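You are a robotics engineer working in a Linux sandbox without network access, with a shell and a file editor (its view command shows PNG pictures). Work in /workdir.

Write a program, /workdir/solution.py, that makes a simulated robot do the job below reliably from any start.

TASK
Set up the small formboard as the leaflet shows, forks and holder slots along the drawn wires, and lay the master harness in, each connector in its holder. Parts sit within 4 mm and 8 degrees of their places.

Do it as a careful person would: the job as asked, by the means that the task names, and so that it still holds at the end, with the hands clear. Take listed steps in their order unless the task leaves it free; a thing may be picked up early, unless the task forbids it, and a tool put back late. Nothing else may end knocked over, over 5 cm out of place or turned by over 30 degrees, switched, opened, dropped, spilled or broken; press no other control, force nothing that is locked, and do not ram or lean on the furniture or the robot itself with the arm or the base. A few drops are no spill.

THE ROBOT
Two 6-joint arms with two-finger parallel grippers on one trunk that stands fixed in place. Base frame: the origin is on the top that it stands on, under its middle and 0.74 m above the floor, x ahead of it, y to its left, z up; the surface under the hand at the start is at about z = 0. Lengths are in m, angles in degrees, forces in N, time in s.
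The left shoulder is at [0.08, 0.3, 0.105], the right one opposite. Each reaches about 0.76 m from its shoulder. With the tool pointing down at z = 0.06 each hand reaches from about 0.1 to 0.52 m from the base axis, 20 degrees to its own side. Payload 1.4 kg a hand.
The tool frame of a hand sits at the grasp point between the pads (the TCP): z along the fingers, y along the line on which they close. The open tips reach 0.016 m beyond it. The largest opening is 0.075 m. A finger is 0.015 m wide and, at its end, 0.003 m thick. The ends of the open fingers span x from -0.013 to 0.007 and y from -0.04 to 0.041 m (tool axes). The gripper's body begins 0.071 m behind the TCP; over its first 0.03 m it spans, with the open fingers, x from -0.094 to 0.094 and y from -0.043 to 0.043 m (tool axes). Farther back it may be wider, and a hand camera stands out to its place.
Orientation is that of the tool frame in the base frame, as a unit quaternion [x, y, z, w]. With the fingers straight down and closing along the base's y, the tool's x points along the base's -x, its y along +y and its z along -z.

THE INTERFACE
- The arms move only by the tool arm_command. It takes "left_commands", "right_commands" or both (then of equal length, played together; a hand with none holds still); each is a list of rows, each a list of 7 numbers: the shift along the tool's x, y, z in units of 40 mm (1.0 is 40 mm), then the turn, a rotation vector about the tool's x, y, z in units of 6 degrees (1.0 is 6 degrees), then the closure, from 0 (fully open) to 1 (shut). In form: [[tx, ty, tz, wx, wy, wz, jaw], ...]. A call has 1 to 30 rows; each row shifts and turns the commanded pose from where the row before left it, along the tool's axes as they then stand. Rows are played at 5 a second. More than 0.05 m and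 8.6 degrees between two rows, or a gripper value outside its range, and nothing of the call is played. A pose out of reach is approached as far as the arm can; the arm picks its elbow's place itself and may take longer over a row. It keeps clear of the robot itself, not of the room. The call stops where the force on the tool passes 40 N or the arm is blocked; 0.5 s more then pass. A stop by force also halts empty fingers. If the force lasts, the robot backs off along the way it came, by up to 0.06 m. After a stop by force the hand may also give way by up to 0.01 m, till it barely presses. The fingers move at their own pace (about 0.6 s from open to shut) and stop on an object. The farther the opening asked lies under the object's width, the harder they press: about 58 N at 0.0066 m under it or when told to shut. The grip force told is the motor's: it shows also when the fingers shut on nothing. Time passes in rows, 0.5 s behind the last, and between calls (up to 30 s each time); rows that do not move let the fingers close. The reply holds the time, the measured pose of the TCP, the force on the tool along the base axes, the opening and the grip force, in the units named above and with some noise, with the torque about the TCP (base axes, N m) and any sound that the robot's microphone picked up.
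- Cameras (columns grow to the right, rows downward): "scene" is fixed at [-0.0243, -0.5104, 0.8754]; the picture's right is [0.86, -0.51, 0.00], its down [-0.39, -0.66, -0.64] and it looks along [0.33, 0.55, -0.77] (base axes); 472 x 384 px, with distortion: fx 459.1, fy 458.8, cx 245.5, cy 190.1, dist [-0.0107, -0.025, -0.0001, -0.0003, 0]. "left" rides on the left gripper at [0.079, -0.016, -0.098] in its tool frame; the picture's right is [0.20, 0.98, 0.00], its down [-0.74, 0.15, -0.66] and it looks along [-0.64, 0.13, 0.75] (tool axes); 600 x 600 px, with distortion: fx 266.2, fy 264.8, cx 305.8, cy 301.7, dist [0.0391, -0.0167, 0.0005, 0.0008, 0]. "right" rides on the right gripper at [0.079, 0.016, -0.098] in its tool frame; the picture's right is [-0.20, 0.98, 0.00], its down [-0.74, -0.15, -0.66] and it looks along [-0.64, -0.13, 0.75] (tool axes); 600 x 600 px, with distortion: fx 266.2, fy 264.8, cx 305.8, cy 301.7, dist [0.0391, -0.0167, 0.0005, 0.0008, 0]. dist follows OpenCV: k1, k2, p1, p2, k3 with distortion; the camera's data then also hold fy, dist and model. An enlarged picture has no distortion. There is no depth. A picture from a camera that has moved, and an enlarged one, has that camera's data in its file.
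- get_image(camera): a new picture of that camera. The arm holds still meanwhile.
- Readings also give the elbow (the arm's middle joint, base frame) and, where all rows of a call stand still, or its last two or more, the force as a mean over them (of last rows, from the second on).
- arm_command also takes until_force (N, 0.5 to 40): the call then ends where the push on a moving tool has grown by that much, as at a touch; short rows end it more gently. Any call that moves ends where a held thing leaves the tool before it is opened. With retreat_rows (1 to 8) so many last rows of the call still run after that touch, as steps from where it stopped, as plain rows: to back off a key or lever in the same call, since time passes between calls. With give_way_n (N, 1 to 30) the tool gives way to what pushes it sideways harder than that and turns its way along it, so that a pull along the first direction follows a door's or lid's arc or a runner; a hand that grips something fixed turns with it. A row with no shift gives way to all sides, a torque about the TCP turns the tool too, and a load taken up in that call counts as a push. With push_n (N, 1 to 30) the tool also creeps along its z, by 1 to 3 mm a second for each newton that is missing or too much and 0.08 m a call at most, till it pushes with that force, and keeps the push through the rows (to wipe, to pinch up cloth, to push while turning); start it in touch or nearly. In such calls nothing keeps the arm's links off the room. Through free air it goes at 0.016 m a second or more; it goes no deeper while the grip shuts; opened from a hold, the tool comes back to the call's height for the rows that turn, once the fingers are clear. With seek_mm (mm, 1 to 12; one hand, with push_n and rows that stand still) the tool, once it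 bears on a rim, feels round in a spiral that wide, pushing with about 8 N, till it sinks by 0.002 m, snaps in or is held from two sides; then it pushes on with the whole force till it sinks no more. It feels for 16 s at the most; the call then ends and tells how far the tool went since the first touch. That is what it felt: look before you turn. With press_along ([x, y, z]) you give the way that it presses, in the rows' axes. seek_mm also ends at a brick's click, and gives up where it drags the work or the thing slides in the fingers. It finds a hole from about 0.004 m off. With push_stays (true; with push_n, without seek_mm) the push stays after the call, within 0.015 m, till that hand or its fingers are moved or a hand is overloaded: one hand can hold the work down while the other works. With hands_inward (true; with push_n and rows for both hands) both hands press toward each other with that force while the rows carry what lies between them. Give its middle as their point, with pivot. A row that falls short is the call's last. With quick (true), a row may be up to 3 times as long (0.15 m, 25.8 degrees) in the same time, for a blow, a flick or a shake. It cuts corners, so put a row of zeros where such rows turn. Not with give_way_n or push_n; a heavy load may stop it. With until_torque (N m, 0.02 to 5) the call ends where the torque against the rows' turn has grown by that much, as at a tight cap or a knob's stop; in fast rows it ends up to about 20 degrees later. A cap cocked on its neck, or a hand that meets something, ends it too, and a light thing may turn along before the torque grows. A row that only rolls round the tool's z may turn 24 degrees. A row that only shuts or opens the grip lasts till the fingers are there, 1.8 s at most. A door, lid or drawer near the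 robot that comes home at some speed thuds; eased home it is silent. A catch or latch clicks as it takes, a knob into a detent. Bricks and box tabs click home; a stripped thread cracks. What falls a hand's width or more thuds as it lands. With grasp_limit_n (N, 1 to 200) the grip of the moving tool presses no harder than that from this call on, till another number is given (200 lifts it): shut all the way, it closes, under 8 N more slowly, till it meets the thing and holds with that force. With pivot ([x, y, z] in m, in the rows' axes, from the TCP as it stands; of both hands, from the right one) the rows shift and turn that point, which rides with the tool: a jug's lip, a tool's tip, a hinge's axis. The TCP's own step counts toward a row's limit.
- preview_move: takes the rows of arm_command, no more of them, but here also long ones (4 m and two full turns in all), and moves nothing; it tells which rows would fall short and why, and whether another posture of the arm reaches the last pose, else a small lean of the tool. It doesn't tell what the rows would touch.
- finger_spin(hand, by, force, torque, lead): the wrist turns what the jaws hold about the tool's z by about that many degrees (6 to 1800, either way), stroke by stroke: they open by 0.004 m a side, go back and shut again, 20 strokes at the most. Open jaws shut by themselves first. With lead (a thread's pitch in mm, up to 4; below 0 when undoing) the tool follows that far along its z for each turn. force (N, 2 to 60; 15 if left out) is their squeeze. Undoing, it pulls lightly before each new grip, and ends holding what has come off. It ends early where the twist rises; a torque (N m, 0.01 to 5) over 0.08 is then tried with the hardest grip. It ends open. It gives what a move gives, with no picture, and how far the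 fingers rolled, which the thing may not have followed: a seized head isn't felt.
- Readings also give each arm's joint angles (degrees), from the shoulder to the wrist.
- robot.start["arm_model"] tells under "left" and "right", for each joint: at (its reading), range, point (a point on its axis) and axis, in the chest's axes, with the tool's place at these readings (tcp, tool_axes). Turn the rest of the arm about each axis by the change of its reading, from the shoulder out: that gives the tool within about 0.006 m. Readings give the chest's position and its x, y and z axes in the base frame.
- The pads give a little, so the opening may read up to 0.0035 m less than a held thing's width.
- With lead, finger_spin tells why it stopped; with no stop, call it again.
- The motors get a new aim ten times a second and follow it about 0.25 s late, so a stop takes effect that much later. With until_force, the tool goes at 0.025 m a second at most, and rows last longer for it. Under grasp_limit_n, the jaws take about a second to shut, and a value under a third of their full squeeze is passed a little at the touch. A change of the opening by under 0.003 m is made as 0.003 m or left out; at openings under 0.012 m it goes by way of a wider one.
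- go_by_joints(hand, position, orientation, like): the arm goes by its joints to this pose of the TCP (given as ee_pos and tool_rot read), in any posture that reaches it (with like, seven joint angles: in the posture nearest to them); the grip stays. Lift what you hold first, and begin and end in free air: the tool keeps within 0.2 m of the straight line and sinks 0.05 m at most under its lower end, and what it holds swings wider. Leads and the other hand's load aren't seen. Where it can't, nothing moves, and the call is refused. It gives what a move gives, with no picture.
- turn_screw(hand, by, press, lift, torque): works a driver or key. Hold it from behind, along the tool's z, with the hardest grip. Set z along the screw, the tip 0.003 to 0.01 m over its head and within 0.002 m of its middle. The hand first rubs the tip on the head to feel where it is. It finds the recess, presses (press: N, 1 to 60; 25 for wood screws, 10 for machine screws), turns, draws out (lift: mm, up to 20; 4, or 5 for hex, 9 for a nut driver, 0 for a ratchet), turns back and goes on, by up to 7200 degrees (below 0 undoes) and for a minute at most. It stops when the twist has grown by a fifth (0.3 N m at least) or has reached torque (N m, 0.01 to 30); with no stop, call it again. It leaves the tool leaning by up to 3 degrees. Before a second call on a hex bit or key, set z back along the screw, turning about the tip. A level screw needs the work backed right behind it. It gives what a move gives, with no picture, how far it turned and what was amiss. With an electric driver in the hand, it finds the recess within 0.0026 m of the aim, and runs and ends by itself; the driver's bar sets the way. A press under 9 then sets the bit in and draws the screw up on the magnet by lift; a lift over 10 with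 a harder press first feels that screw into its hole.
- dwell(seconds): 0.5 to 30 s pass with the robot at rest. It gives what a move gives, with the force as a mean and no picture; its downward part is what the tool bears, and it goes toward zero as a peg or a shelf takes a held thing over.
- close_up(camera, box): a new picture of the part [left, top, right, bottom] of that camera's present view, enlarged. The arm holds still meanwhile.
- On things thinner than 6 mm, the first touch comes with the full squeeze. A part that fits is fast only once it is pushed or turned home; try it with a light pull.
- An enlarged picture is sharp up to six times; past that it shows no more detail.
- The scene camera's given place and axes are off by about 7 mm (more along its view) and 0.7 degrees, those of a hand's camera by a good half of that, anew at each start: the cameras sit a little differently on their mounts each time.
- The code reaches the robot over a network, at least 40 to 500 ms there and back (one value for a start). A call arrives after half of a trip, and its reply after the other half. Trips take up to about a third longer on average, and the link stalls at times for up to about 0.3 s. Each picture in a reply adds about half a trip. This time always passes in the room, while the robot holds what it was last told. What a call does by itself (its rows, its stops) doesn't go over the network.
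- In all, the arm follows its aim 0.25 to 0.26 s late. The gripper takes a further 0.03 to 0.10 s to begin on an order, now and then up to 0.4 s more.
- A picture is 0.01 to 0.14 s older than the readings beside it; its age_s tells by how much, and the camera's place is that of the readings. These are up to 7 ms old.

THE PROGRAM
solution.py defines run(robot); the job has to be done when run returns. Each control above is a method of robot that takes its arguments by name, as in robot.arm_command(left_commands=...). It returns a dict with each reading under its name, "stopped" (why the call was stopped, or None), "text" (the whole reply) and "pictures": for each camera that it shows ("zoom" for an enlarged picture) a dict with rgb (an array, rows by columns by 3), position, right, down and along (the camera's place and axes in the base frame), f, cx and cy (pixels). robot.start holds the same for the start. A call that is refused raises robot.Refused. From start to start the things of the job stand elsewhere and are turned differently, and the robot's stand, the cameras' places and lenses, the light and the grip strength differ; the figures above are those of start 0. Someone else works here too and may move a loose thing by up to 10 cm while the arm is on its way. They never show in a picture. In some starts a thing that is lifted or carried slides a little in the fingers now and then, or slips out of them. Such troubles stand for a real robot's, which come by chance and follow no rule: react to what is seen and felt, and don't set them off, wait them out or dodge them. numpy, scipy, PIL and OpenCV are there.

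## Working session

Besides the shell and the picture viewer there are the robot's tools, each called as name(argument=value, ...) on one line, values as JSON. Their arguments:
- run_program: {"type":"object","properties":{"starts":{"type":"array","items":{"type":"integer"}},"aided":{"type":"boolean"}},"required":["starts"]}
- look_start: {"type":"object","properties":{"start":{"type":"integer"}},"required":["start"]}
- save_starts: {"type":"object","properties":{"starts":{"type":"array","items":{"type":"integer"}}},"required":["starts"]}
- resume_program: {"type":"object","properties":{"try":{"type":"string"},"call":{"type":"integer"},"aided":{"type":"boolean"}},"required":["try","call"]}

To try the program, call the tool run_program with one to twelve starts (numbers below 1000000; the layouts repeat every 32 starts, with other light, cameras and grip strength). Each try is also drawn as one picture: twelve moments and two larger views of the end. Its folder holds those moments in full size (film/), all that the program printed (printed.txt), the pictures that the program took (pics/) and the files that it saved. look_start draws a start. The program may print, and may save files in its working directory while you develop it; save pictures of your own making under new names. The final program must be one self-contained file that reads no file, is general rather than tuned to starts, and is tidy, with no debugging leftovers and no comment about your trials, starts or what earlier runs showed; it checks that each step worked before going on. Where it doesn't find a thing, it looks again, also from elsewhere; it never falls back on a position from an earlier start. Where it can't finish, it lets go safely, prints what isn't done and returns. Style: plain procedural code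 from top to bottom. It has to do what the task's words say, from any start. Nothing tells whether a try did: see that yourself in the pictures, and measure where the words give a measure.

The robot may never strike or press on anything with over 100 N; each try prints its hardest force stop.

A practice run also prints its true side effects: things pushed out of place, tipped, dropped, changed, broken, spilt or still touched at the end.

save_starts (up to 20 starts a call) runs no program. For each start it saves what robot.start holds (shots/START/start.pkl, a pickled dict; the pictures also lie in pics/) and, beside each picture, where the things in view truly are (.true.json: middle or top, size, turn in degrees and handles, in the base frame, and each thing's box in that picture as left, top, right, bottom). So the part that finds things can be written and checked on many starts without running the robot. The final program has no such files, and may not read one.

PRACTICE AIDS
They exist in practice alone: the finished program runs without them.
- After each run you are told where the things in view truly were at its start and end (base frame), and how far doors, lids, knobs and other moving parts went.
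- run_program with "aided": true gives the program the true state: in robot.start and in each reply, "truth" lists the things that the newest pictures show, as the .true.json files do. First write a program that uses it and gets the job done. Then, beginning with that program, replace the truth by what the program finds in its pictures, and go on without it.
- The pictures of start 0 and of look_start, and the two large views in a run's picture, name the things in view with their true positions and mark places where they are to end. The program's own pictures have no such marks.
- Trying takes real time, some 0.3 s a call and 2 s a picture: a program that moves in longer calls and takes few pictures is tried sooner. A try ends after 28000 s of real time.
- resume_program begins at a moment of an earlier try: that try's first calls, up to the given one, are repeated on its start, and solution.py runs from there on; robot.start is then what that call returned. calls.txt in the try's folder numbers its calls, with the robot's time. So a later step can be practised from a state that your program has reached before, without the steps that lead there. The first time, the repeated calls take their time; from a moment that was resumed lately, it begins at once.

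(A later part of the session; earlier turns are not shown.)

```bash
cd /workdir/dev; wc -l src/*.py; cat src/01_head.py src/02_arm.py src/03_shapes.py
```

```text
  106 src/01_head.py
  100 src/02_arm.py
  140 src/03_shapes.py
  231 src/04_vision.py
  104 src/05_parts.py
  132 src/06_clear.py
  160 src/07_move.py
  167 src/08_calibrate.py
  191 src/09_survey.py
  203 src/10_inspect.py
  187 src/11_plan.py
   16 src/19_main.py
 1737 total
"""Set up the formboard as its leaflet shows and lay the master harness in.

Both arms first calibrate themselves on the drawing of the board. The hand cameras then find every
part by fitting its shape to the edges in the pictures. A planner picks grasps that clear everything
nearby, by way of a free hole where a part has to be stood up or passed to the other hand. Each part
is measured again in the fingers before it is put in, and looked at afterwards.

Lengths are in metres and angles in radians; tables of sizes are in millimetres. A pose is a 4 x 4
matrix, and a twist is a shift followed by a rotation vector.
"""
import itertools
from types import SimpleNamespace as Record

import cv2
import numpy as np
from scipy.spatial import ConvexHull
from scipy.spatial.transform import Rotation

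MM = 0.001
DEG = np.pi / 180
X, Y, Z = 0, 1, 2
UP = np.array([0.0, 0.0, 1.0])


# ---------------------------------------------------------------- poses

def shift(x=0.0, y=0.0, z=0.0):
    x, y, z = np.broadcast_arrays(x, y, z)
    pose = np.tile(np.eye(4), x.shape + (1, 1))
    pose[..., 0, 3], pose[..., 1, 3], pose[..., 2, 3] = x, y, z
    return pose


def turn(axis, angle):
    i, j = (axis + 1) % 3, (axis + 2) % 3
    pose = np.tile(np.eye(4), np.shape(angle) + (1, 1))
    pose[..., i, i] = pose[..., j, j] = np.cos(angle)
    pose[..., j, i] = np.sin(angle)
    pose[..., i, j] = -np.sin(angle)
    return pose


def inverse(pose):
    result = np.array(pose, float)
    result[..., :3, :3] = np.swapaxes(pose[..., :3, :3], -1, -2)
    result[..., :3, 3] = -np.einsum("...ji,...j->...i", pose[..., :3, :3], pose[..., :3, 3])
    return result


def from_twist(twist):
    twist = np.array(twist, float)
    pose = shift(twist[..., 0], twist[..., 1], twist[..., 2])
    turns = Rotation.from_rotvec(twist[..., 3:].reshape(-1, 3)).as_matrix()
    pose[..., :3, :3] = turns.reshape(twist.shape[:-1] + (3, 3))
    return pose


def to_twist(pose):
    turns = Rotation.from_matrix(pose[..., :3, :3].reshape(-1, 3, 3)).as_rotvec()
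    return np.concatenate([pose[..., :3, 3], turns.reshape(pose.shape[:-2] + (3,))], -1)


def twist_map(pose):
    """The matrix that takes a small twist from the axes of this pose to the outer axes."""
    rotation = pose[:3, :3]
    return np.block([[rotation, np.cross(pose[:3, 3], rotation.T).T], [np.zeros((3, 3)), rotation]])


def carry(pose, points):
    return np.asarray(points) @ np.swapaxes(pose[..., :3, :3], -1, -2) + pose[..., None, :3, 3]


def carry_point(pose, point):
    return pose[..., :3, :3] @ np.asarray(point, float) + pose[..., :3, 3]


def length(vectors):
    return np.linalg.norm(vectors, axis=-1)


def unit(vectors):
    return vectors / np.maximum(length(vectors), 1e-12)[..., None]


def pose_gap(first, second):
    """The distance and the angle between two poses."""
    twist = to_twist(inverse(first) @ second)
    return length(twist[..., :3]), length(twist[..., 3:])


def heading(pose):
    return np.arctan2(pose[..., 1, 0], pose[..., 0, 0])


def spread(distance, angle):
    """The covariance of a pose that is uncertain by this distance and this angle."""
    return np.diag(np.concatenate([np.ones(3) * distance, np.ones(3) * angle]) ** 2)


def grid(*axes):
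    return np.stack(np.meshgrid(*axes, indexing="ij"), -1).reshape(-1, len(axes)).T


def points_along(start, end, step):
    count = max(1, int(round(length(np.subtract(end, start)) / step)))
    return start + np.outer((np.arange(count) + 0.5) / count, np.subtract(end, start))


# ---------------------------------------------------------------- the arms

SIDES = ("left", "right")
ARM_BASE = {"left": shift(0.06, 0.3, 0.105), "right": shift(0.06, -0.3, 0.105)}
SHOULDER, UPPER_ARM, FOREARM, WRIST, ELBOW_BEND = 0.02, 0.264, 0.2523, 0.0741, 13.76 * DEG
HAND = shift(0.0439, 0, 0.166)
JOINTS_LOW = np.array([-140, -84, 28, -85, -72, -114]) * DEG
JOINTS_HIGH = np.array([140, 114, 168, 85, 72, 114]) * DEG
FULL_OPENING = 0.075

# What calibration finds for an arm: joint offsets, twists of its base and its camera, and sag.
OFFSETS, BASE_TWIST, CAMERA_TWIST, SAG = slice(0, 6), slice(6, 12), slice(12, 18), slice(18, 22)
ERROR_SIZES = np.array([3 * DEG] * 6 + [0.03, 0.03, 0.01] + [1.2 * DEG, 1.2 * DEG, 3 * DEG]
                       + [5 * MM] * 3 + [0.5 * DEG] * 3 + [0.1 * DEG, 0.2 * DEG, 0.6 * DEG, 0.8 * DEG])
NO_ERRORS = np.zeros(len(ERROR_SIZES))


def joint_errors(joints, errors):
    """How far the joints truly lie from their readings: an offset, and sag under gravity."""
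    upper, fore, tool = np.moveaxis(np.cumsum(joints[..., 1:4], -1), -1, 0)
    wrist = 8.8 * np.sin(tool) * (WRIST + 0.06 * np.cos(joints[..., 4]))
    elbow = wrist + 17.7 * FOREARM * np.sin(fore - ELBOW_BEND)
    shoulder = elbow + 28.4 * UPPER_ARM * np.sin(upper)
    swing = 0.53 * np.sin(joints[..., 4]) * np.cos(tool)
    sag = errors[..., SAG] * np.stack([shoulder, elbow, wrist, swing], -1)
    return errors[..., OFFSETS] + np.pad(sag, [(0, 0)] * (sag.ndim - 1) + [(1, 1)])


def link_poses(side, joints, errors):
    """The poses of the upper arm, the forearm, the wrist and the tool."""
    q = np.moveaxis(joints + joint_errors(joints, errors), -1, 0)
    base = ARM_BASE[side] @ from_twist(errors[..., BASE_TWIST])
    upper = base @ turn(Z, q[0]) @ shift(SHOULDER) @ turn(Y, q[1])
    fore = upper @ shift(z=UPPER_ARM) @ turn(Y, q[2] - ELBOW_BEND)
    wrist = fore @ shift(z=FOREARM) @ turn(Y, q[3] + ELBOW_BEND)
    return upper, fore, wrist, wrist @ shift(z=WRIST) @ turn(X, q[4]) @ turn(Z, q[5]) @ HAND


def tool_pose(side, joints, errors):
    return link_poses(side, joints, errors)[-1]


def solve_joints(side, tool, errors):
    """The joint readings that bring the tool to this pose; NaN where it is too far."""
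    hand = inverse(ARM_BASE[side] @ from_twist(errors[BASE_TWIST])) @ tool @ inverse(HAND)
    x, y, z = np.moveaxis(hand[..., :3, 3], -1, 0)
    yaw = np.arctan2(y, x)
    local = turn(Z, -yaw) @ hand
    pitch = np.arctan2(local[..., 0, 2], local[..., 2, 2]) % (2 * np.pi)
    out, up = np.hypot(x, y) - SHOULDER - WRIST * np.sin(pitch), z - WRIST * np.cos(pitch)
    cosine = (out ** 2 + up ** 2 - UPPER_ARM ** 2 - FOREARM ** 2) / (2 * UPPER_ARM * FOREARM)
    elbow = np.arccos(np.where(np.abs(cosine) <= 1, cosine, np.nan))
    upper = np.arctan2(out, up) - np.arctan2(FOREARM * np.sin(elbow), UPPER_ARM + FOREARM * np.cos(elbow))
    joints = np.stack([yaw, upper, elbow + ELBOW_BEND, pitch - upper - elbow - ELBOW_BEND,
                       np.arcsin(np.clip(-local[..., 1, 2], -1, 1)),
                       np.arctan2(local[..., 1, 0], local[..., 1, 1])], -1)
    return joints - joint_errors(joints - errors[OFFSETS], errors)


def joint_room(joints):
    """The angle left to the nearest end of a joint's range; below zero where out of reach."""
    room = np.minimum(joints - JOINTS_LOW, JOINTS_HIGH - joints).min(-1)
    return np.nan_to_num(room, nan=-1.0)


def read_tool(reply, side):
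    pose = shift(*reply[side + "_ee_pos"])
    pose[:3, :3] = Rotation.from_quat(reply[side + "_tool_rot"]).as_matrix()
    return pose


def read_camera(picture):
    pose = shift(*picture["position"])
    axes = np.column_stack([picture["right"], picture["down"], picture["along"]])
    pose[:3, :3] = Rotation.from_matrix(axes).as_matrix()
    return pose


def new_arm(start, side):
    picture = start["pictures"][side]
    return Record(side=side, errors=NO_ERRORS.copy(), opening=start[side + "_width"], load=None,
                  mount=inverse(read_tool(start, side)) @ read_camera(picture),
                  joints=solve_joints(side, read_tool(start, side), NO_ERRORS),
                  lens=Record(f=picture["f"], centre=np.array([picture["cx"], picture["cy"]]),
                              size=picture["rgb"].shape[0]),
                  doubt=np.diag(ERROR_SIZES ** 2), gain=None, calibrated=False)


def tool_of(arm, joints=None):
    return tool_pose(arm.side, arm.joints if joints is None else joints, arm.errors)


def mount_of(arm):
    return arm.mount @ from_twist(arm.errors[CAMERA_TWIST])


def joints_for(arm, tool):
    return solve_joints(arm.side, tool, arm.errors)


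# ---------------------------------------------------------------- shapes

def loft(*levels):
    """The corners of a convex piece from level rectangles (z, x from, x to, y from, y to)."""
    return np.array([(x, y, z) for z, x0, x1, y0, y1 in levels for x in (x0, x1) for y in (y0, y1)]) * MM


def lathe(*levels):
    """The corners of a convex round piece from level circles (z, radius)."""
    angles = np.arange(24) * 15 * DEG
    return np.array([(r * np.cos(a), r * np.sin(a), z) for z, r in levels for a in angles]) * MM


def mirrored(piece):
    return [piece, piece * [1, -1, 1]]


def piece_planes(pieces):
    """The bounding planes of convex pieces, padded to one array."""
    planes = [np.unique(ConvexHull(piece).equations.round(7), axis=0) for piece in pieces]
    most = max(len(rows) for rows in planes)
    return np.array([np.vstack([rows] + [rows[:1]] * (most - len(rows))) for rows in planes])


def solid(body, peg=(), step=1.2 * MM):
    """A shape made of convex pieces, with points along its edges and the two faces at each."""
    pieces = list(body) + list(peg)
    planes = piece_planes(pieces)
    rows = []
    for index, piece in enumerate(pieces):
        hull = ConvexHull(piece)
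        for face, corner in itertools.product(range(len(hull.simplices)), range(3)):
            other = hull.neighbors[face, corner]
            normals = hull.equations[[face, other], :3]
            start, end = piece[np.delete(hull.simplices[face], corner)]
            if other > face and normals[0] @ normals[1] < 0.9995:
                rows += [[*point, *unit(end - start), *normals.ravel(), index < len(body)]
                         for point in points_along(start, end, step)]
    rows = np.array(rows)
    points, along, first, second = (rows[:, i:i + 3] for i in (0, 3, 6, 9))
    covered = np.zeros(len(rows), bool)
    for normal, other in ((first, second), (second, first)):
        inward = -unit(other - normal * np.sum(normal * other, 1)[:, None])
        probe = points + (0.05 * normal + 0.15 * inward) * MM
        covered |= (np.einsum("nk,pfk->npf", probe, planes[..., :3]) + planes[..., 3]).max(2).min(1) < 0
    free = ~covered
    return Record(pieces=pieces, body=list(body), planes=planes, points=points[free], along=along[free],
                  first=first[free], second=second[free], signed=rows[free, 12] > 0)


def drawing(lines, step=2.5):
    """A flat shape from lines (x, y, x, y, signed) that are darker on their left where signed."""
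    rows = []
    for x0, y0, x1, y1, signed in lines:
        start, end = np.array([x0, y0, 0.0]), np.array([x1, y1, 0.0])
        rows += [[*point * MM, *unit(end - start), signed] for point in points_along(start, end, step)]
    rows = np.array(rows)
    return Record(planes=None, points=rows[:, :3], along=rows[:, 3:6], signed=rows[:, 6] > 0)


def frame_lines(x, y, half_x, half_y, signed=True, corner=1.0, dark_inside=True):
    lines = [(x - half_x + corner, y - half_y, x + half_x - corner, y - half_y),
             (x + half_x, y - half_y + corner, x + half_x, y + half_y - corner),
             (x + half_x - corner, y + half_y, x - half_x + corner, y + half_y),
             (x - half_x, y + half_y - corner, x - half_x, y - half_y + corner)]
    return [(line if dark_inside else line[2:] + line[:2]) + (signed,) for line in lines]


def stroke_lines(x0, y0, x1, y1, half_width):
    dx, dy = unit(np.array([y1 - y0, x0 - x1], float)) * half_width
    return [(x0 + dx, y0 + dy, x1 + dx, y1 + dy, True), (x1 - dx, y1 - dy, x0 - dx, y0 - dy, True)]


def box(pose, low, high):
    """An obstacle: a box between two corners (in mm) in the axes of a pose."""
    low, high = np.multiply(low, MM), np.multiply(high, MM)
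    return Record(pose=pose @ shift(*(low + high) / 2), half=(high - low) / 2)


# The board, in its own axes: x along the trunk from white to orange, z up from its top.
# A place is (kind, x, y, the heading of the wire or of the holder's slot), in the leaflet's steps.
STEPS = [[("fork", -115, 0, 0), ("fork", -35, 0, 0), ("fork", 30, 0, 0), ("fork", 112, 0, 0)],
         [("fork", -70, 38, 90), ("fork", -55, -70, 0), ("fork", 108, 70, 0)],
         [("post", 74, 56, 0), ("post", -14, -56, 0)],
         [("green", -70, 80, -90), ("red", 155, 70, 180), ("white", -160, 0, 0),
          ("orange", 160, 0, 180), ("yellow", -105, -70, 0)]]
PLACES = [place for step in STEPS for place in step]
HOLDERS = [place[0] for place in STEPS[3]]
SPARE_HOLES = [(-150, 70), (-10, 70), (70, -60), (140, -70)]
BOARD_TOP, BOARD_HALF = 26.0, (201.0, 121.0)
BLOCK_TOP, BLOCK_HALF = 21.4, (140.0, 88.0)
BLOCK_HOLES = [(x, y) for x in (-112, -56, 0, 56, 112) for y in (-58, 0, 58)]
LEAFLET_WIDTH, LEAFLET_HEIGHT, LEAFLET_DEPTH, LEAFLET_SLOPE = 420.0, 297.0, 193.0, 62 * DEG
HOLE_HALF, PEG_LENGTH = 6.2, 14.0


def board_drawing():
    lines = frame_lines(0, 0, 195, 115, dark_inside=False)
    for kind, x, y, angle in PLACES:
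        if kind not in ("post", "white"):
            half = (8.95, 13.9) if kind == "fork" else (21.2, 19.2)
            lines += frame_lines(x, y, *(half[::-1] if angle % 180 else half))
    for start, end in [(-137, -126), (-104, -74), (-66, -46), (-24, -4), (4, 19), (41, 56), (64, 101), (123, 137)]:
        lines += stroke_lines(start, 0, end, 0, 3.3)
    for branch in [(-70, 5, -70, 27), (-70, 49, -70, 57), (0, -5, 0, -46), (60, 5, 60, 46), (82, 70, 97, 70),
                   (119, 70, 132, 70), (-22, -70, -44, -70), (-66, -70, -82, -70)]:
        lines += stroke_lines(*branch, 2.62)
    return drawing(lines)


def block_drawing():
    lines = frame_lines(0, 0, *BLOCK_HALF, signed=False)
    for x, y in BLOCK_HOLES:
        lines += frame_lines(x, y, HOLE_HALF, HOLE_HALF, signed=False, corner=2.0)
    return drawing(lines, 2.0)


BOARD, BLOCK = board_drawing(), block_drawing()
LEAFLET = drawing([(210, 0, -210, 0, True), (-210, 0, -210, 120, True), (210, 120, 210, 0, True)], 4.0)

# The fingers, in tool axes: their far edge and their thickness from the tip back.
FINGER_Z = np.array([16.0, -11.0, -31.0, -43.0, -51.0, -66.0])
FINGER_BACK = np.array([-6.5, -31.5, -50.0, -70.0, -96.0, -96.0])
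FINGER_THICK = np.array([3.0, 7.5, 16.8, 22.3, 26.0, 26.0])
FINGER_FRONT = 6.5


def finger_pieces(opening):
    inner = opening / 2 / MM
    levels = [(z, back, FINGER_FRONT, inner, inner + thick)
              for z, back, thick in zip(FINGER_Z, FINGER_BACK, FINGER_THICK)]
    return [piece for pair in zip(levels, levels[1:]) for piece in mirrored(loft(*pair))]


def gripper_pieces(opening):
    reach = max(opening / 2 / MM + 26, 43)
    return finger_pieces(opening) + [loft((-63, -96, 8, -reach, reach), (-86, -96, 8, -43, 43)),
                                     loft((-86, -75, -13, -31, 31), (-190, -75, -13, -31, 31))]
```

```bash
cd /workdir/dev; cat src/04_vision.py src/05_parts.py
```

```text
# ---------------------------------------------------------------- pictures

CREAM = np.array([190.0, 183.0, 166.0])

# The range of hue and the least saturation of each thing, once the board looks cream.
COLOURS = {"red": (-16, 9, 0.5), "orange": (9, 30, 0.6), "yellow": (33, 58, 0.66), "post": (30, 105, 0.33),
           "green": (112, 155, 0.45), "fork": (203, 240, 0.45), "table": (150, 195, 0.17)}


def take_picture(job, arm, point=None, size=None):
    """A picture from a hand's camera: its whole view, or enlarged to this size around a point."""
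    lens, corner, width = arm.lens, np.zeros(2), arm.lens.size
    if point is not None:
        local = carry_point(inverse(tool_of(arm) @ mount_of(arm)), point)
        width = np.clip(lens.f * size * length(local) / local[2] ** 2, lens.size / 6, lens.size)
        corner = np.clip(lens.centre + lens.f * local[:2] / local[2] - width / 2, 0, lens.size - width)
    frame = [int(value) for value in (*corner, *(corner.astype(int) + int(width)))]
    shot = job.robot.close_up(camera=arm.side, box=frame)["pictures"]["zoom"]
    arm.joints = solve_joints(arm.side, read_camera(shot) @ inverse(arm.mount), NO_ERRORS)
    return Record(arm=arm, joints=arm.joints, opening=arm.opening, rgb=shot["rgb"], f=shot["f"],
                  centre=np.array([shot["cx"], shot["cy"]]) - 0.5,
                  postures={side: other.joints for side, other in job.arms.items()})


def camera_of(picture):
    return tool_of(picture.arm, picture.joints) @ mount_of(picture.arm)


def balanced(picture):
    """The picture, smoothed, with the colours set so that the board looks cream."""
    gain = 1.0 if picture.arm.gain is None else picture.arm.gain
    return cv2.GaussianBlur(picture.rgb.astype(np.float32), (0, 0), 0.8) * np.float32(gain)


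def ramp(values, middle, width):
    return np.clip(0.5 + (values - middle) / width, 0, 1)


def colour_signal(picture, kind):
    """How far each pixel has the colour of a thing, from 0 to 1."""
    hue, saturation, value = cv2.split(cv2.cvtColor(balanced(picture), cv2.COLOR_RGB2HSV))
    if kind == "white":
        return ramp(saturation, 0.095, -0.04) * ramp(value, 125, 50)
    if kind == "pale":
        return ramp(saturation, 0.15, -0.08) * ramp(value, 65, 20)
    if kind == "harness":
        return ramp(value, 42, -16)
    low, high, least = COLOURS[kind]
    away = np.abs((hue - (low + high) / 2 + 180) % 360 - 180)
    return ramp(away, (high - low) / 2, -6) * ramp(saturation, least, 0.16) * ramp(value, 22, 12)


def project(view, points):
    """The pixels of points that are given in the camera's axes."""
    return view.centre + view.f * points[..., :2] / np.maximum(points[..., 2:], 0.005)


def pixel_rays(view, pixels):
    return np.concatenate([(pixels - view.centre) / view.f, np.ones(np.shape(pixels)[:-1] + (1,))], -1)


def point_at_height(picture, pixels, height):
    camera = camera_of(picture)
    rays = pixel_rays(picture, pixels) @ camera[:3, :3].T
    return camera[:3, 3] + rays * ((camera[2, 3] - height) / np.maximum(-rays[..., 2:], 0.01))


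def sample(image, pixels, outside=0.0):
    pixels = np.clip(pixels, -9000, 9000).astype(np.float32)
    flat = pixels.reshape(-1, pixels.shape[-2], 2)
    values = cv2.remap(image, flat, None, cv2.INTER_LINEAR, borderValue=(outside,) * 4)
    return values.reshape(pixels.shape[:-1] + image.shape[2:])


def outline(picture, pose, pieces, margin=0):
    """The mask of convex pieces whose pose is given in the camera's axes, grown by some pixels."""
    mask = np.zeros(picture.rgb.shape[:2], np.uint8)
    for piece in pieces:
        local = carry(pose, piece)
        if local[:, 2].max() > 0.01:
            pixels = np.clip(project(picture, local), -8000, 8000)
            cv2.fillConvexPoly(mask, cv2.convexHull((pixels * 8).round().astype(np.int32)), 1, shift=3)
    return grown(mask, margin)


def grown(mask, margin):
    return cv2.distanceTransform((mask == 0).astype(np.uint8), cv2.DIST_L2, 3) <= margin


def box_corners(obstacle):
    return carry(obstacle.pose, np.array(list(itertools.product(*zip(-obstacle.half, obstacle.half)))))


def gripper_mask(picture, margin):
    """Where the camera's own gripper is in a picture; the margin is a length at the fingers."""
    return outline(picture, inverse(mount_of(picture.arm)), gripper_pieces(picture.opening), margin * picture.f / 0.125)


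def sight_blocked(eye, points, obstacles):
    """Whether a box stands between the eye and each point; both may be arrays."""
    return first_hit(eye, points - eye, obstacles) < 1


def first_hit(eye, ways, obstacles):
    """How many times its own length each way from the eye goes before it meets a box."""
    nearest = np.full(np.broadcast_shapes(np.shape(eye), np.shape(ways))[:-1], np.inf)
    for obstacle in obstacles:
        start, way = (eye - obstacle.pose[:3, 3]) @ obstacle.pose[:3, :3], ways @ obstacle.pose[:3, :3] + 1e-12
        first, second = (-obstacle.half - start) / way, (obstacle.half - start) / way
        enter, leave = np.minimum(first, second).max(-1), np.maximum(first, second).min(-1)
        nearest = np.where((0 < enter) & (enter < leave), np.minimum(nearest, enter), nearest)
    return nearest


def depth_map(picture, obstacles):
    """The depth at which each pixel meets a box, reckoned on a coarse grid."""
    camera, size = camera_of(picture), picture.rgb.shape[0]
    steps = (np.arange(150) + 0.5) * size / 150 - 0.5
    ways = pixel_rays(picture, np.dstack(np.meshgrid(steps, steps))) @ camera[:3, :3].T
    depth = np.minimum(first_hit(camera[:3, 3], ways, obstacles), 9).astype(np.float32)
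    return cv2.resize(depth, (size, size), interpolation=cv2.INTER_NEAREST)


# ---------------------------------------------------------------- fitting shapes to edges

def visible_edges(shape, pose):
    """The edge points of a shape that the camera sees: their indices, the way out, and their sign."""
    eye = inverse(pose)[:3, 3]
    if shape.planes is None:
        return np.arange(len(shape.points)), np.cross(shape.along, UP), shape.signed
    to_eye = unit(eye - shape.points)
    first, second = np.sum(shape.first * to_eye, 1), np.sum(shape.second * to_eye, 1)
    contour = first * second < 0
    crease = (np.minimum(first, second) > 0.12) & (np.sum(shape.first * shape.second, 1) < 0.9)
    index = np.flatnonzero(contour | crease)
    bulge = unit(shape.first[index] + shape.second[index])
    out = unit(np.cross(shape.along[index], to_eye[index]))
    out *= np.where(np.sum(out * bulge, 1) < 0, -1, 1)[:, None]
    start = shape.points[index] + np.where(contour[index, None], 0.25 * out, 0.1 * bulge) * MM
    height = np.einsum("nk,pfk->npf", start, shape.planes[..., :3]) + shape.planes[..., 3]
    slope = np.einsum("nk,pfk->npf", to_eye[index], shape.planes[..., :3]) + 1e-12
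    enter = np.where(slope < 0, -height / slope, -np.inf).max(2)
    leave = np.where(slope > 0, -height / slope, np.inf).min(2)
    crossed = enter < leave
    seen = ~(crossed & (leave > 0)).any(1)
    on_outline = contour[index] & ~crossed[:, :len(shape.body)].any(1) & shape.signed[index]
    return index[seen], out[seen], on_outline[seen]


def edge_view(picture, inside, hidden=None, obstacles=()):
    """What a fit needs of a picture. Across a signed edge, the inside signal falls by about 1."""
    image = np.dstack([balanced(picture), inside]).astype(np.float32)
    if hidden is not None:
        image[hidden] = np.nan
    return Record(image=image, f=picture.f, centre=picture.centre, camera=camera_of(picture), obstacles=obstacles)


def measure_edges(view, shape, pose, reach):
    """Look across each visible edge of the shape for the edge in the picture, this many pixels far."""
    local = inverse(view.camera) @ pose
    index, out, signed = visible_edges(shape, local)
    points, along = shape.points[index], shape.along[index]
    in_camera = carry(local, points)
    pixels = project(view, in_camera)
    tangent = unit(project(view, carry(local, points + 1e-4 * along)) - pixels)
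    normal = np.column_stack([tangent[:, 1], -tangent[:, 0]])
    normal *= np.sign(np.sum(normal * (project(view, carry(local, points + 1e-4 * out)) - pixels), 1))[:, None]
    keep = (in_camera[:, 2] > 0.03) & np.isfinite(sample(view.image, pixels[None], np.nan)[0, :, 3])
    keep &= ~sight_blocked(view.camera[:3, 3], carry(pose, points), view.obstacles)
    if keep.sum() < 8:
        return None
    points, pixels, normal, tangent, signed = (a[keep] for a in (points, pixels, normal, tangent, signed))
    steps = np.arange(-np.ceil(reach) - 3, np.ceil(reach) + 3.5)
    across = pixels[:, None] + normal[:, None] * steps[:, None]
    profile = sum(sample(view.image, across + side * tangent[:, None], np.nan) for side in (-1.5, 0, 1.5)) / 3
    slope = np.nan_to_num(length(profile[:, 3:-1, :3] - profile[:, 1:-3, :3]))
    contrast = slope[:, 1:-1] / np.nan_to_num(profile[:, 3:-3, :3].max(2) + 60, nan=60)
    fall = np.nan_to_num(np.fmax(profile[:, :-6, 3], profile[:, 1:-5, 3]) - np.fmin(profile[:, 6:, 3], profile[:, 5:-1, 3]))
    strength = np.where(signed[:, None], ramp(fall, 0.25, 0.3) * ramp(contrast, 0.02, 0.03), ramp(contrast, 0.045, 0.05))
    peak = (slope[:, 1:-1] >= slope[:, :-2]) & (slope[:, 1:-1] >= slope[:, 2:])
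    appeal = peak * strength * (1 + np.minimum(contrast, 0.3) * 3) * (1 - 0.6 * (steps[3:-3] / (reach + 1)) ** 2)
    rows, best = np.arange(len(points)), appeal.argmax(1)
    before, at, after = (slope[rows, best + k] for k in range(3))
    offset = steps[best + 3] + np.clip(0.5 * (before - after) / np.minimum(before - 2 * at + after, -1e-6), -1, 1)
    weight = (peak * strength)[rows, best]
    return Record(points=points, normal=normal, pixels=pixels, found=pixels + normal * offset[:, None],
                  weight=weight, signed=signed, matched=weight * np.exp(-(offset / 1.8) ** 2))


def edge_equations(view, edges, pose, scale):
    """The normal equations that pull the shape's edges onto those found, for a twist of the shape."""
    local = inverse(view.camera) @ pose
    points = carry(local, edges.points)
    miss = np.sum((edges.found - project(view, points)) * edges.normal, 1)
    depth = np.maximum(points[:, 2:], 0.005)
    pull = np.column_stack([edges.normal, -np.sum(edges.normal * points[:, :2] / depth, 1)]) * view.f / depth
    pull = pull @ local[:3, :3]
    jacobian = np.hstack([pull, np.cross(edges.points, pull)])
    weight = edges.weight * np.where(edges.signed, 1.0, 0.5) / (1 + (miss / scale) ** 2) ** 2 / 4
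    return jacobian.T @ (jacobian * weight[:, None]), jacobian.T @ (weight * miss)


def fit_shape(views, shape, pose, covariance, reaches, prior=None, noise=np.zeros((6, 6))):
    """Fit the pose of a shape to pictures, held to a prior pose (the first guess, if none is given).

    Each picture may see the shape off that pose by the given noise. The result has the pose, its
    covariance, what the pictures alone tell of it, and the share of the shape's edges that they show.
    """
    prior, stiffness = pose if prior is None else prior, np.linalg.inv(covariance)
    sights, information = [Record(view=view, pose=pose) for view in views], np.zeros((6, 6))
    for reach in (*reaches, None):
        for sight in sights:
            sight.edges = measure_edges(sight.view, shape, sight.pose, reach or 2)
        sights = [sight for sight in sights if sight.edges is not None]
        for narrowing in (1.0, 0.5, 0.35) if reach and sights else ():
            for sight in sights:
                told, pull = edge_equations(sight.view, sight.edges, sight.pose, max(reach * narrowing, 1.0))
                softening = np.linalg.inv(np.eye(6) + told @ noise)
                sight.told = softening @ told
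                sight.pull = softening @ pull - sight.told @ to_twist(inverse(sight.pose) @ pose)
            information = sum(sight.told for sight in sights)
            pull = sum(sight.pull for sight in sights) + stiffness @ to_twist(inverse(pose) @ prior)
            step = np.linalg.solve(information + stiffness, pull)
            pose = pose @ from_twist(step)
            for sight in sights:
                sight.pose = pose @ from_twist(noise @ (sight.pull - sight.told @ step))
    matched = np.concatenate([[0]] + [sight.edges.matched for sight in sights])
    return Record(pose=pose, information=information, covariance=np.linalg.inv(information + stiffness),
                  sights=sights, match=matched.mean(), count=matched.sum())


# ---------------------------------------------------------------- the parts and the harness

def peg_piece():
    return loft((0, -4.75, 4.75, -4.75, 4.75), (2.5 - PEG_LENGTH, -4.75, 4.75, -4.75, 4.75),
                (-PEG_LENGTH, -3.9, 3.9, -3.9, 3.9))


def fork_pieces():
    prong = loft((12, -7, 7, 6.5, 11.5), (34.5, -7, 7, 6.5, 11.5), (39.8, -7, 7, 10, 11.5))
    return [loft((0, -7, 7, -11.5, 11.5), (12, -7, 7, -11.5, 11.5))] + mirrored(prong)


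def holder_pieces():
    walls = [(9, 4), (20.2, 4), (25, 1.7)]
    return ([loft((0, -18.5, 18.5, -16.5, 16.5), (9, -18.5, 18.5, -16.5, 16.5)),
             loft(*[(z, -18.5, wall - 18.5, -16.5, 16.5) for z, wall in walls])]
            + mirrored(loft(*[(z, -14.5, 14.5, 16.5 - wall, 16.5) for z, wall in walls]))
            + mirrored(loft(*[(z, 18.5 - wall, 18.5, 7.5, 16.5) for z, wall in walls])))


def resting_turns(spins):
    """Ways that a part may rest: upright, leaning or lying (by tilt, bearing and spin), or upside down."""
    tilt, bearing, spin = grid(np.array([22, 45, 67, 90]), np.arange(0, 360, 15), np.array(spins)) * DEG
    yaws = turn(Z, np.arange(0, 180, 10 if len(spins) > 1 else 180) * DEG)
    return np.concatenate([yaws, turn(Z, bearing) @ turn(Y, tilt) @ turn(Z, spin), yaws @ turn(X, np.pi)])


def grasp_pose(spin, tilt, along, height):
    """The tool in the axes of a thing, with the middle of its pads at this place on the thing's faces."""
    return turn(Z, spin) @ shift(along, 0, height) @ turn(Y, np.pi - tilt) @ shift(z=-8 * MM)


def part_grasps(shape, size, is_round):
    """Grasps on opposite faces of a part, each with a cost by how well the pads bear on it."""
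    spin, tilt, along, height = grid(np.array([0] if is_round else [0, 90]) * DEG, np.arange(-120, 121, 10) * DEG,
                                     np.arange(-12, 13, 3) * MM, np.arange(9 * MM, size[2], (7 if is_round else 3) * MM))
    poses = grasp_pose(spin, tilt, along, height)
    widths = np.where(np.abs(np.cos(spin)) > 0.7, size[1], size[0])
    pad_x, pad_z = grid(np.arange(-6, 6.1, 1.5) * MM, np.arange(-9, 15.1, 1.5) * MM)
    pad, bearing = carry(poses, np.column_stack([pad_x, 0 * pad_x, pad_z])), True
    for side in (-1, 1):
        face = pad + (side * (widths / 2 - 0.5 * MM)[:, None] * poses[:, :3, 1])[:, None]
        bearing = bearing & np.any([(face @ planes[:, :3].T + planes[:, 3]).max(-1) < 0
                                    for planes in shape.planes[:len(shape.body)]], 0)
    area = bearing.sum(1) * (6.0 if is_round else 2.25)
    off_axis = length(np.sum(pad[..., :2] * bearing[..., None], 1)) / np.maximum(bearing.sum(1), 1)
    costs = 90 / np.maximum(area, 1) + off_axis / (8 * MM) + np.abs(along) / (30 * MM) + 0.4 * (tilt / (50 * DEG)) ** 2
    keep = (area > 60) & (off_axis < 9 * MM) & (np.abs(along) < (4 + np.abs(tilt) / DEG / 6) * MM)
    spins = np.arange(0, 360, 15 if is_round else 180) * DEG
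    return Record(poses=(turn(Z, spins)[:, None] @ poses[keep]).reshape(-1, 4, 4),
                  widths=np.tile(widths[keep], len(spins)), costs=np.tile(costs[keep], len(spins)))


def part_kind(body, symmetry, blob=None):
    """A part has its origin at its shoulder, z up its body, its peg below, and x along the wire."""
    corners = np.vstack(body) / MM
    low, high = corners.min(0), corners.max(0)
    steps = [np.linspace(a + 3, b - 3, int((b - a) / 7) + 1) for a, b in zip(low, high)]
    balls = [(*point, 3.5) for point in grid(*steps).T] + [(0, 0, -4, 5.5), (0, 0, -9, 5.5)]
    shape, is_round = solid(body, [peg_piece()]), symmetry == 4
    return Record(shape=shape, symmetry=symmetry, boxes=[(low, high), ((-5, -5, -PEG_LENGTH), (5, 5, 0))],
                  balls=np.array(balls) * MM, middle=np.array([0, 0, high[2] / 2 * MM]), blob=blob or body,
                  turns=resting_turns([0] if is_round else range(0, 180, 30)),
                  grasps=part_grasps(shape, (high - low) * MM, is_round))


# The harness has the axes of the board, with its origin on the middle line of its trunk.
TRUNK_RADIUS, BRANCH_RADIUS, SLEEVE_RADIUS, CONNECTOR_HALF = 4.5, 3.5, 6.5, np.array([13.0, 11.0, 9.0])
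TUBES = [(-140, 0, 140, 0, TRUNK_RADIUS), (-70, 0, -70, 60, BRANCH_RADIUS), (60, 0, 60, 58, BRANCH_RADIUS),
         (72, 70, 135, 70, BRANCH_RADIUS), (0, 0, 0, -58, BRANCH_RADIUS), (-12, -70, -85, -70, BRANCH_RADIUS),
         (60, 59, 71, 70, BRANCH_RADIUS), (0, -59, -11, -70, BRANCH_RADIUS)]
SLEEVES = [(x - 10, 0, x + 10, 0, SLEEVE_RADIUS) for x in (-70, 0, 60)]
HARNESS_ON_TABLE, HARNESS_ON_BOARD = 9 * MM, 18 * MM


def tube_piece(x0, y0, x1, y1, radius):
    along = shift(x0 * MM, y0 * MM) @ turn(Z, np.arctan2(y1 - y0, x1 - x0)) @ turn(Y, 90 * DEG)
    return carry(along, lathe((0, radius), (np.hypot(x1 - x0, y1 - y0), radius)))


def harness_kind():
    boxes = [((min(x0, x1) - r * (y0 != y1), min(y0, y1) - r * (x0 != x1), -r),
              (max(x0, x1) + r * (y0 != y1), max(y0, y1) + r * (x0 != x1), r)) for x0, y0, x1, y1, r in TUBES + SLEEVES]
    balls = [(*point, 0, r + 1) for x0, y0, x1, y1, r in TUBES for point in points_along((x0, y0), (x1, y1), 12)]
    connectors = []
    for _, x, y, angle in STEPS[3]:
        half = CONNECTOR_HALF[[1, 0, 2]] if angle % 180 else CONNECTOR_HALF
        boxes.append(((x, y, 0) - half, (x, y, 0) + half))
        balls += [(x + dx, y + dy, 0, 10) for dx in (-5, 5) for dy in (-5, 5)]
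        connectors.append(loft(*[(z, x - half[0], x + half[0], y - half[1], y + half[1]) for z in (-half[2], half[2])]))
    shape = solid([tube_piece(*tube) for tube in TUBES + SLEEVES], connectors, 3 * MM)
    spin, tilt, along, height = grid(np.array([0, np.pi]), np.arange(-20, 46, 5) * DEG, np.arange(-30, 31, 2) * MM,
                                     np.array([1.0, 3.0]) * MM)
    poses = grasp_pose(spin, tilt, along, height)
    costs = np.abs(poses[:, 0, 3] + 0.01) / 0.04 + height / (8 * MM) + 0.4 * (tilt / (30 * DEG)) ** 2
    grasps = Record(poses=poses, widths=np.full(len(poses), 2 * TRUNK_RADIUS * MM), costs=costs)
    return Record(shape=shape, symmetry=1, boxes=boxes, balls=np.array(balls) * MM, middle=np.zeros(3), grasps=grasps)


KINDS = {"fork": part_kind(fork_pieces(), 2), "post": part_kind([lathe((0, 7.5), (32, 7.5), (39.1, 4))], 4),
         **dict.fromkeys(HOLDERS, part_kind(holder_pieces(), 1, [loft(*[(z, -18.5, 18.5, -16.5, 16.5) for z in (0, 25)])])),
         "harness": harness_kind()}
```

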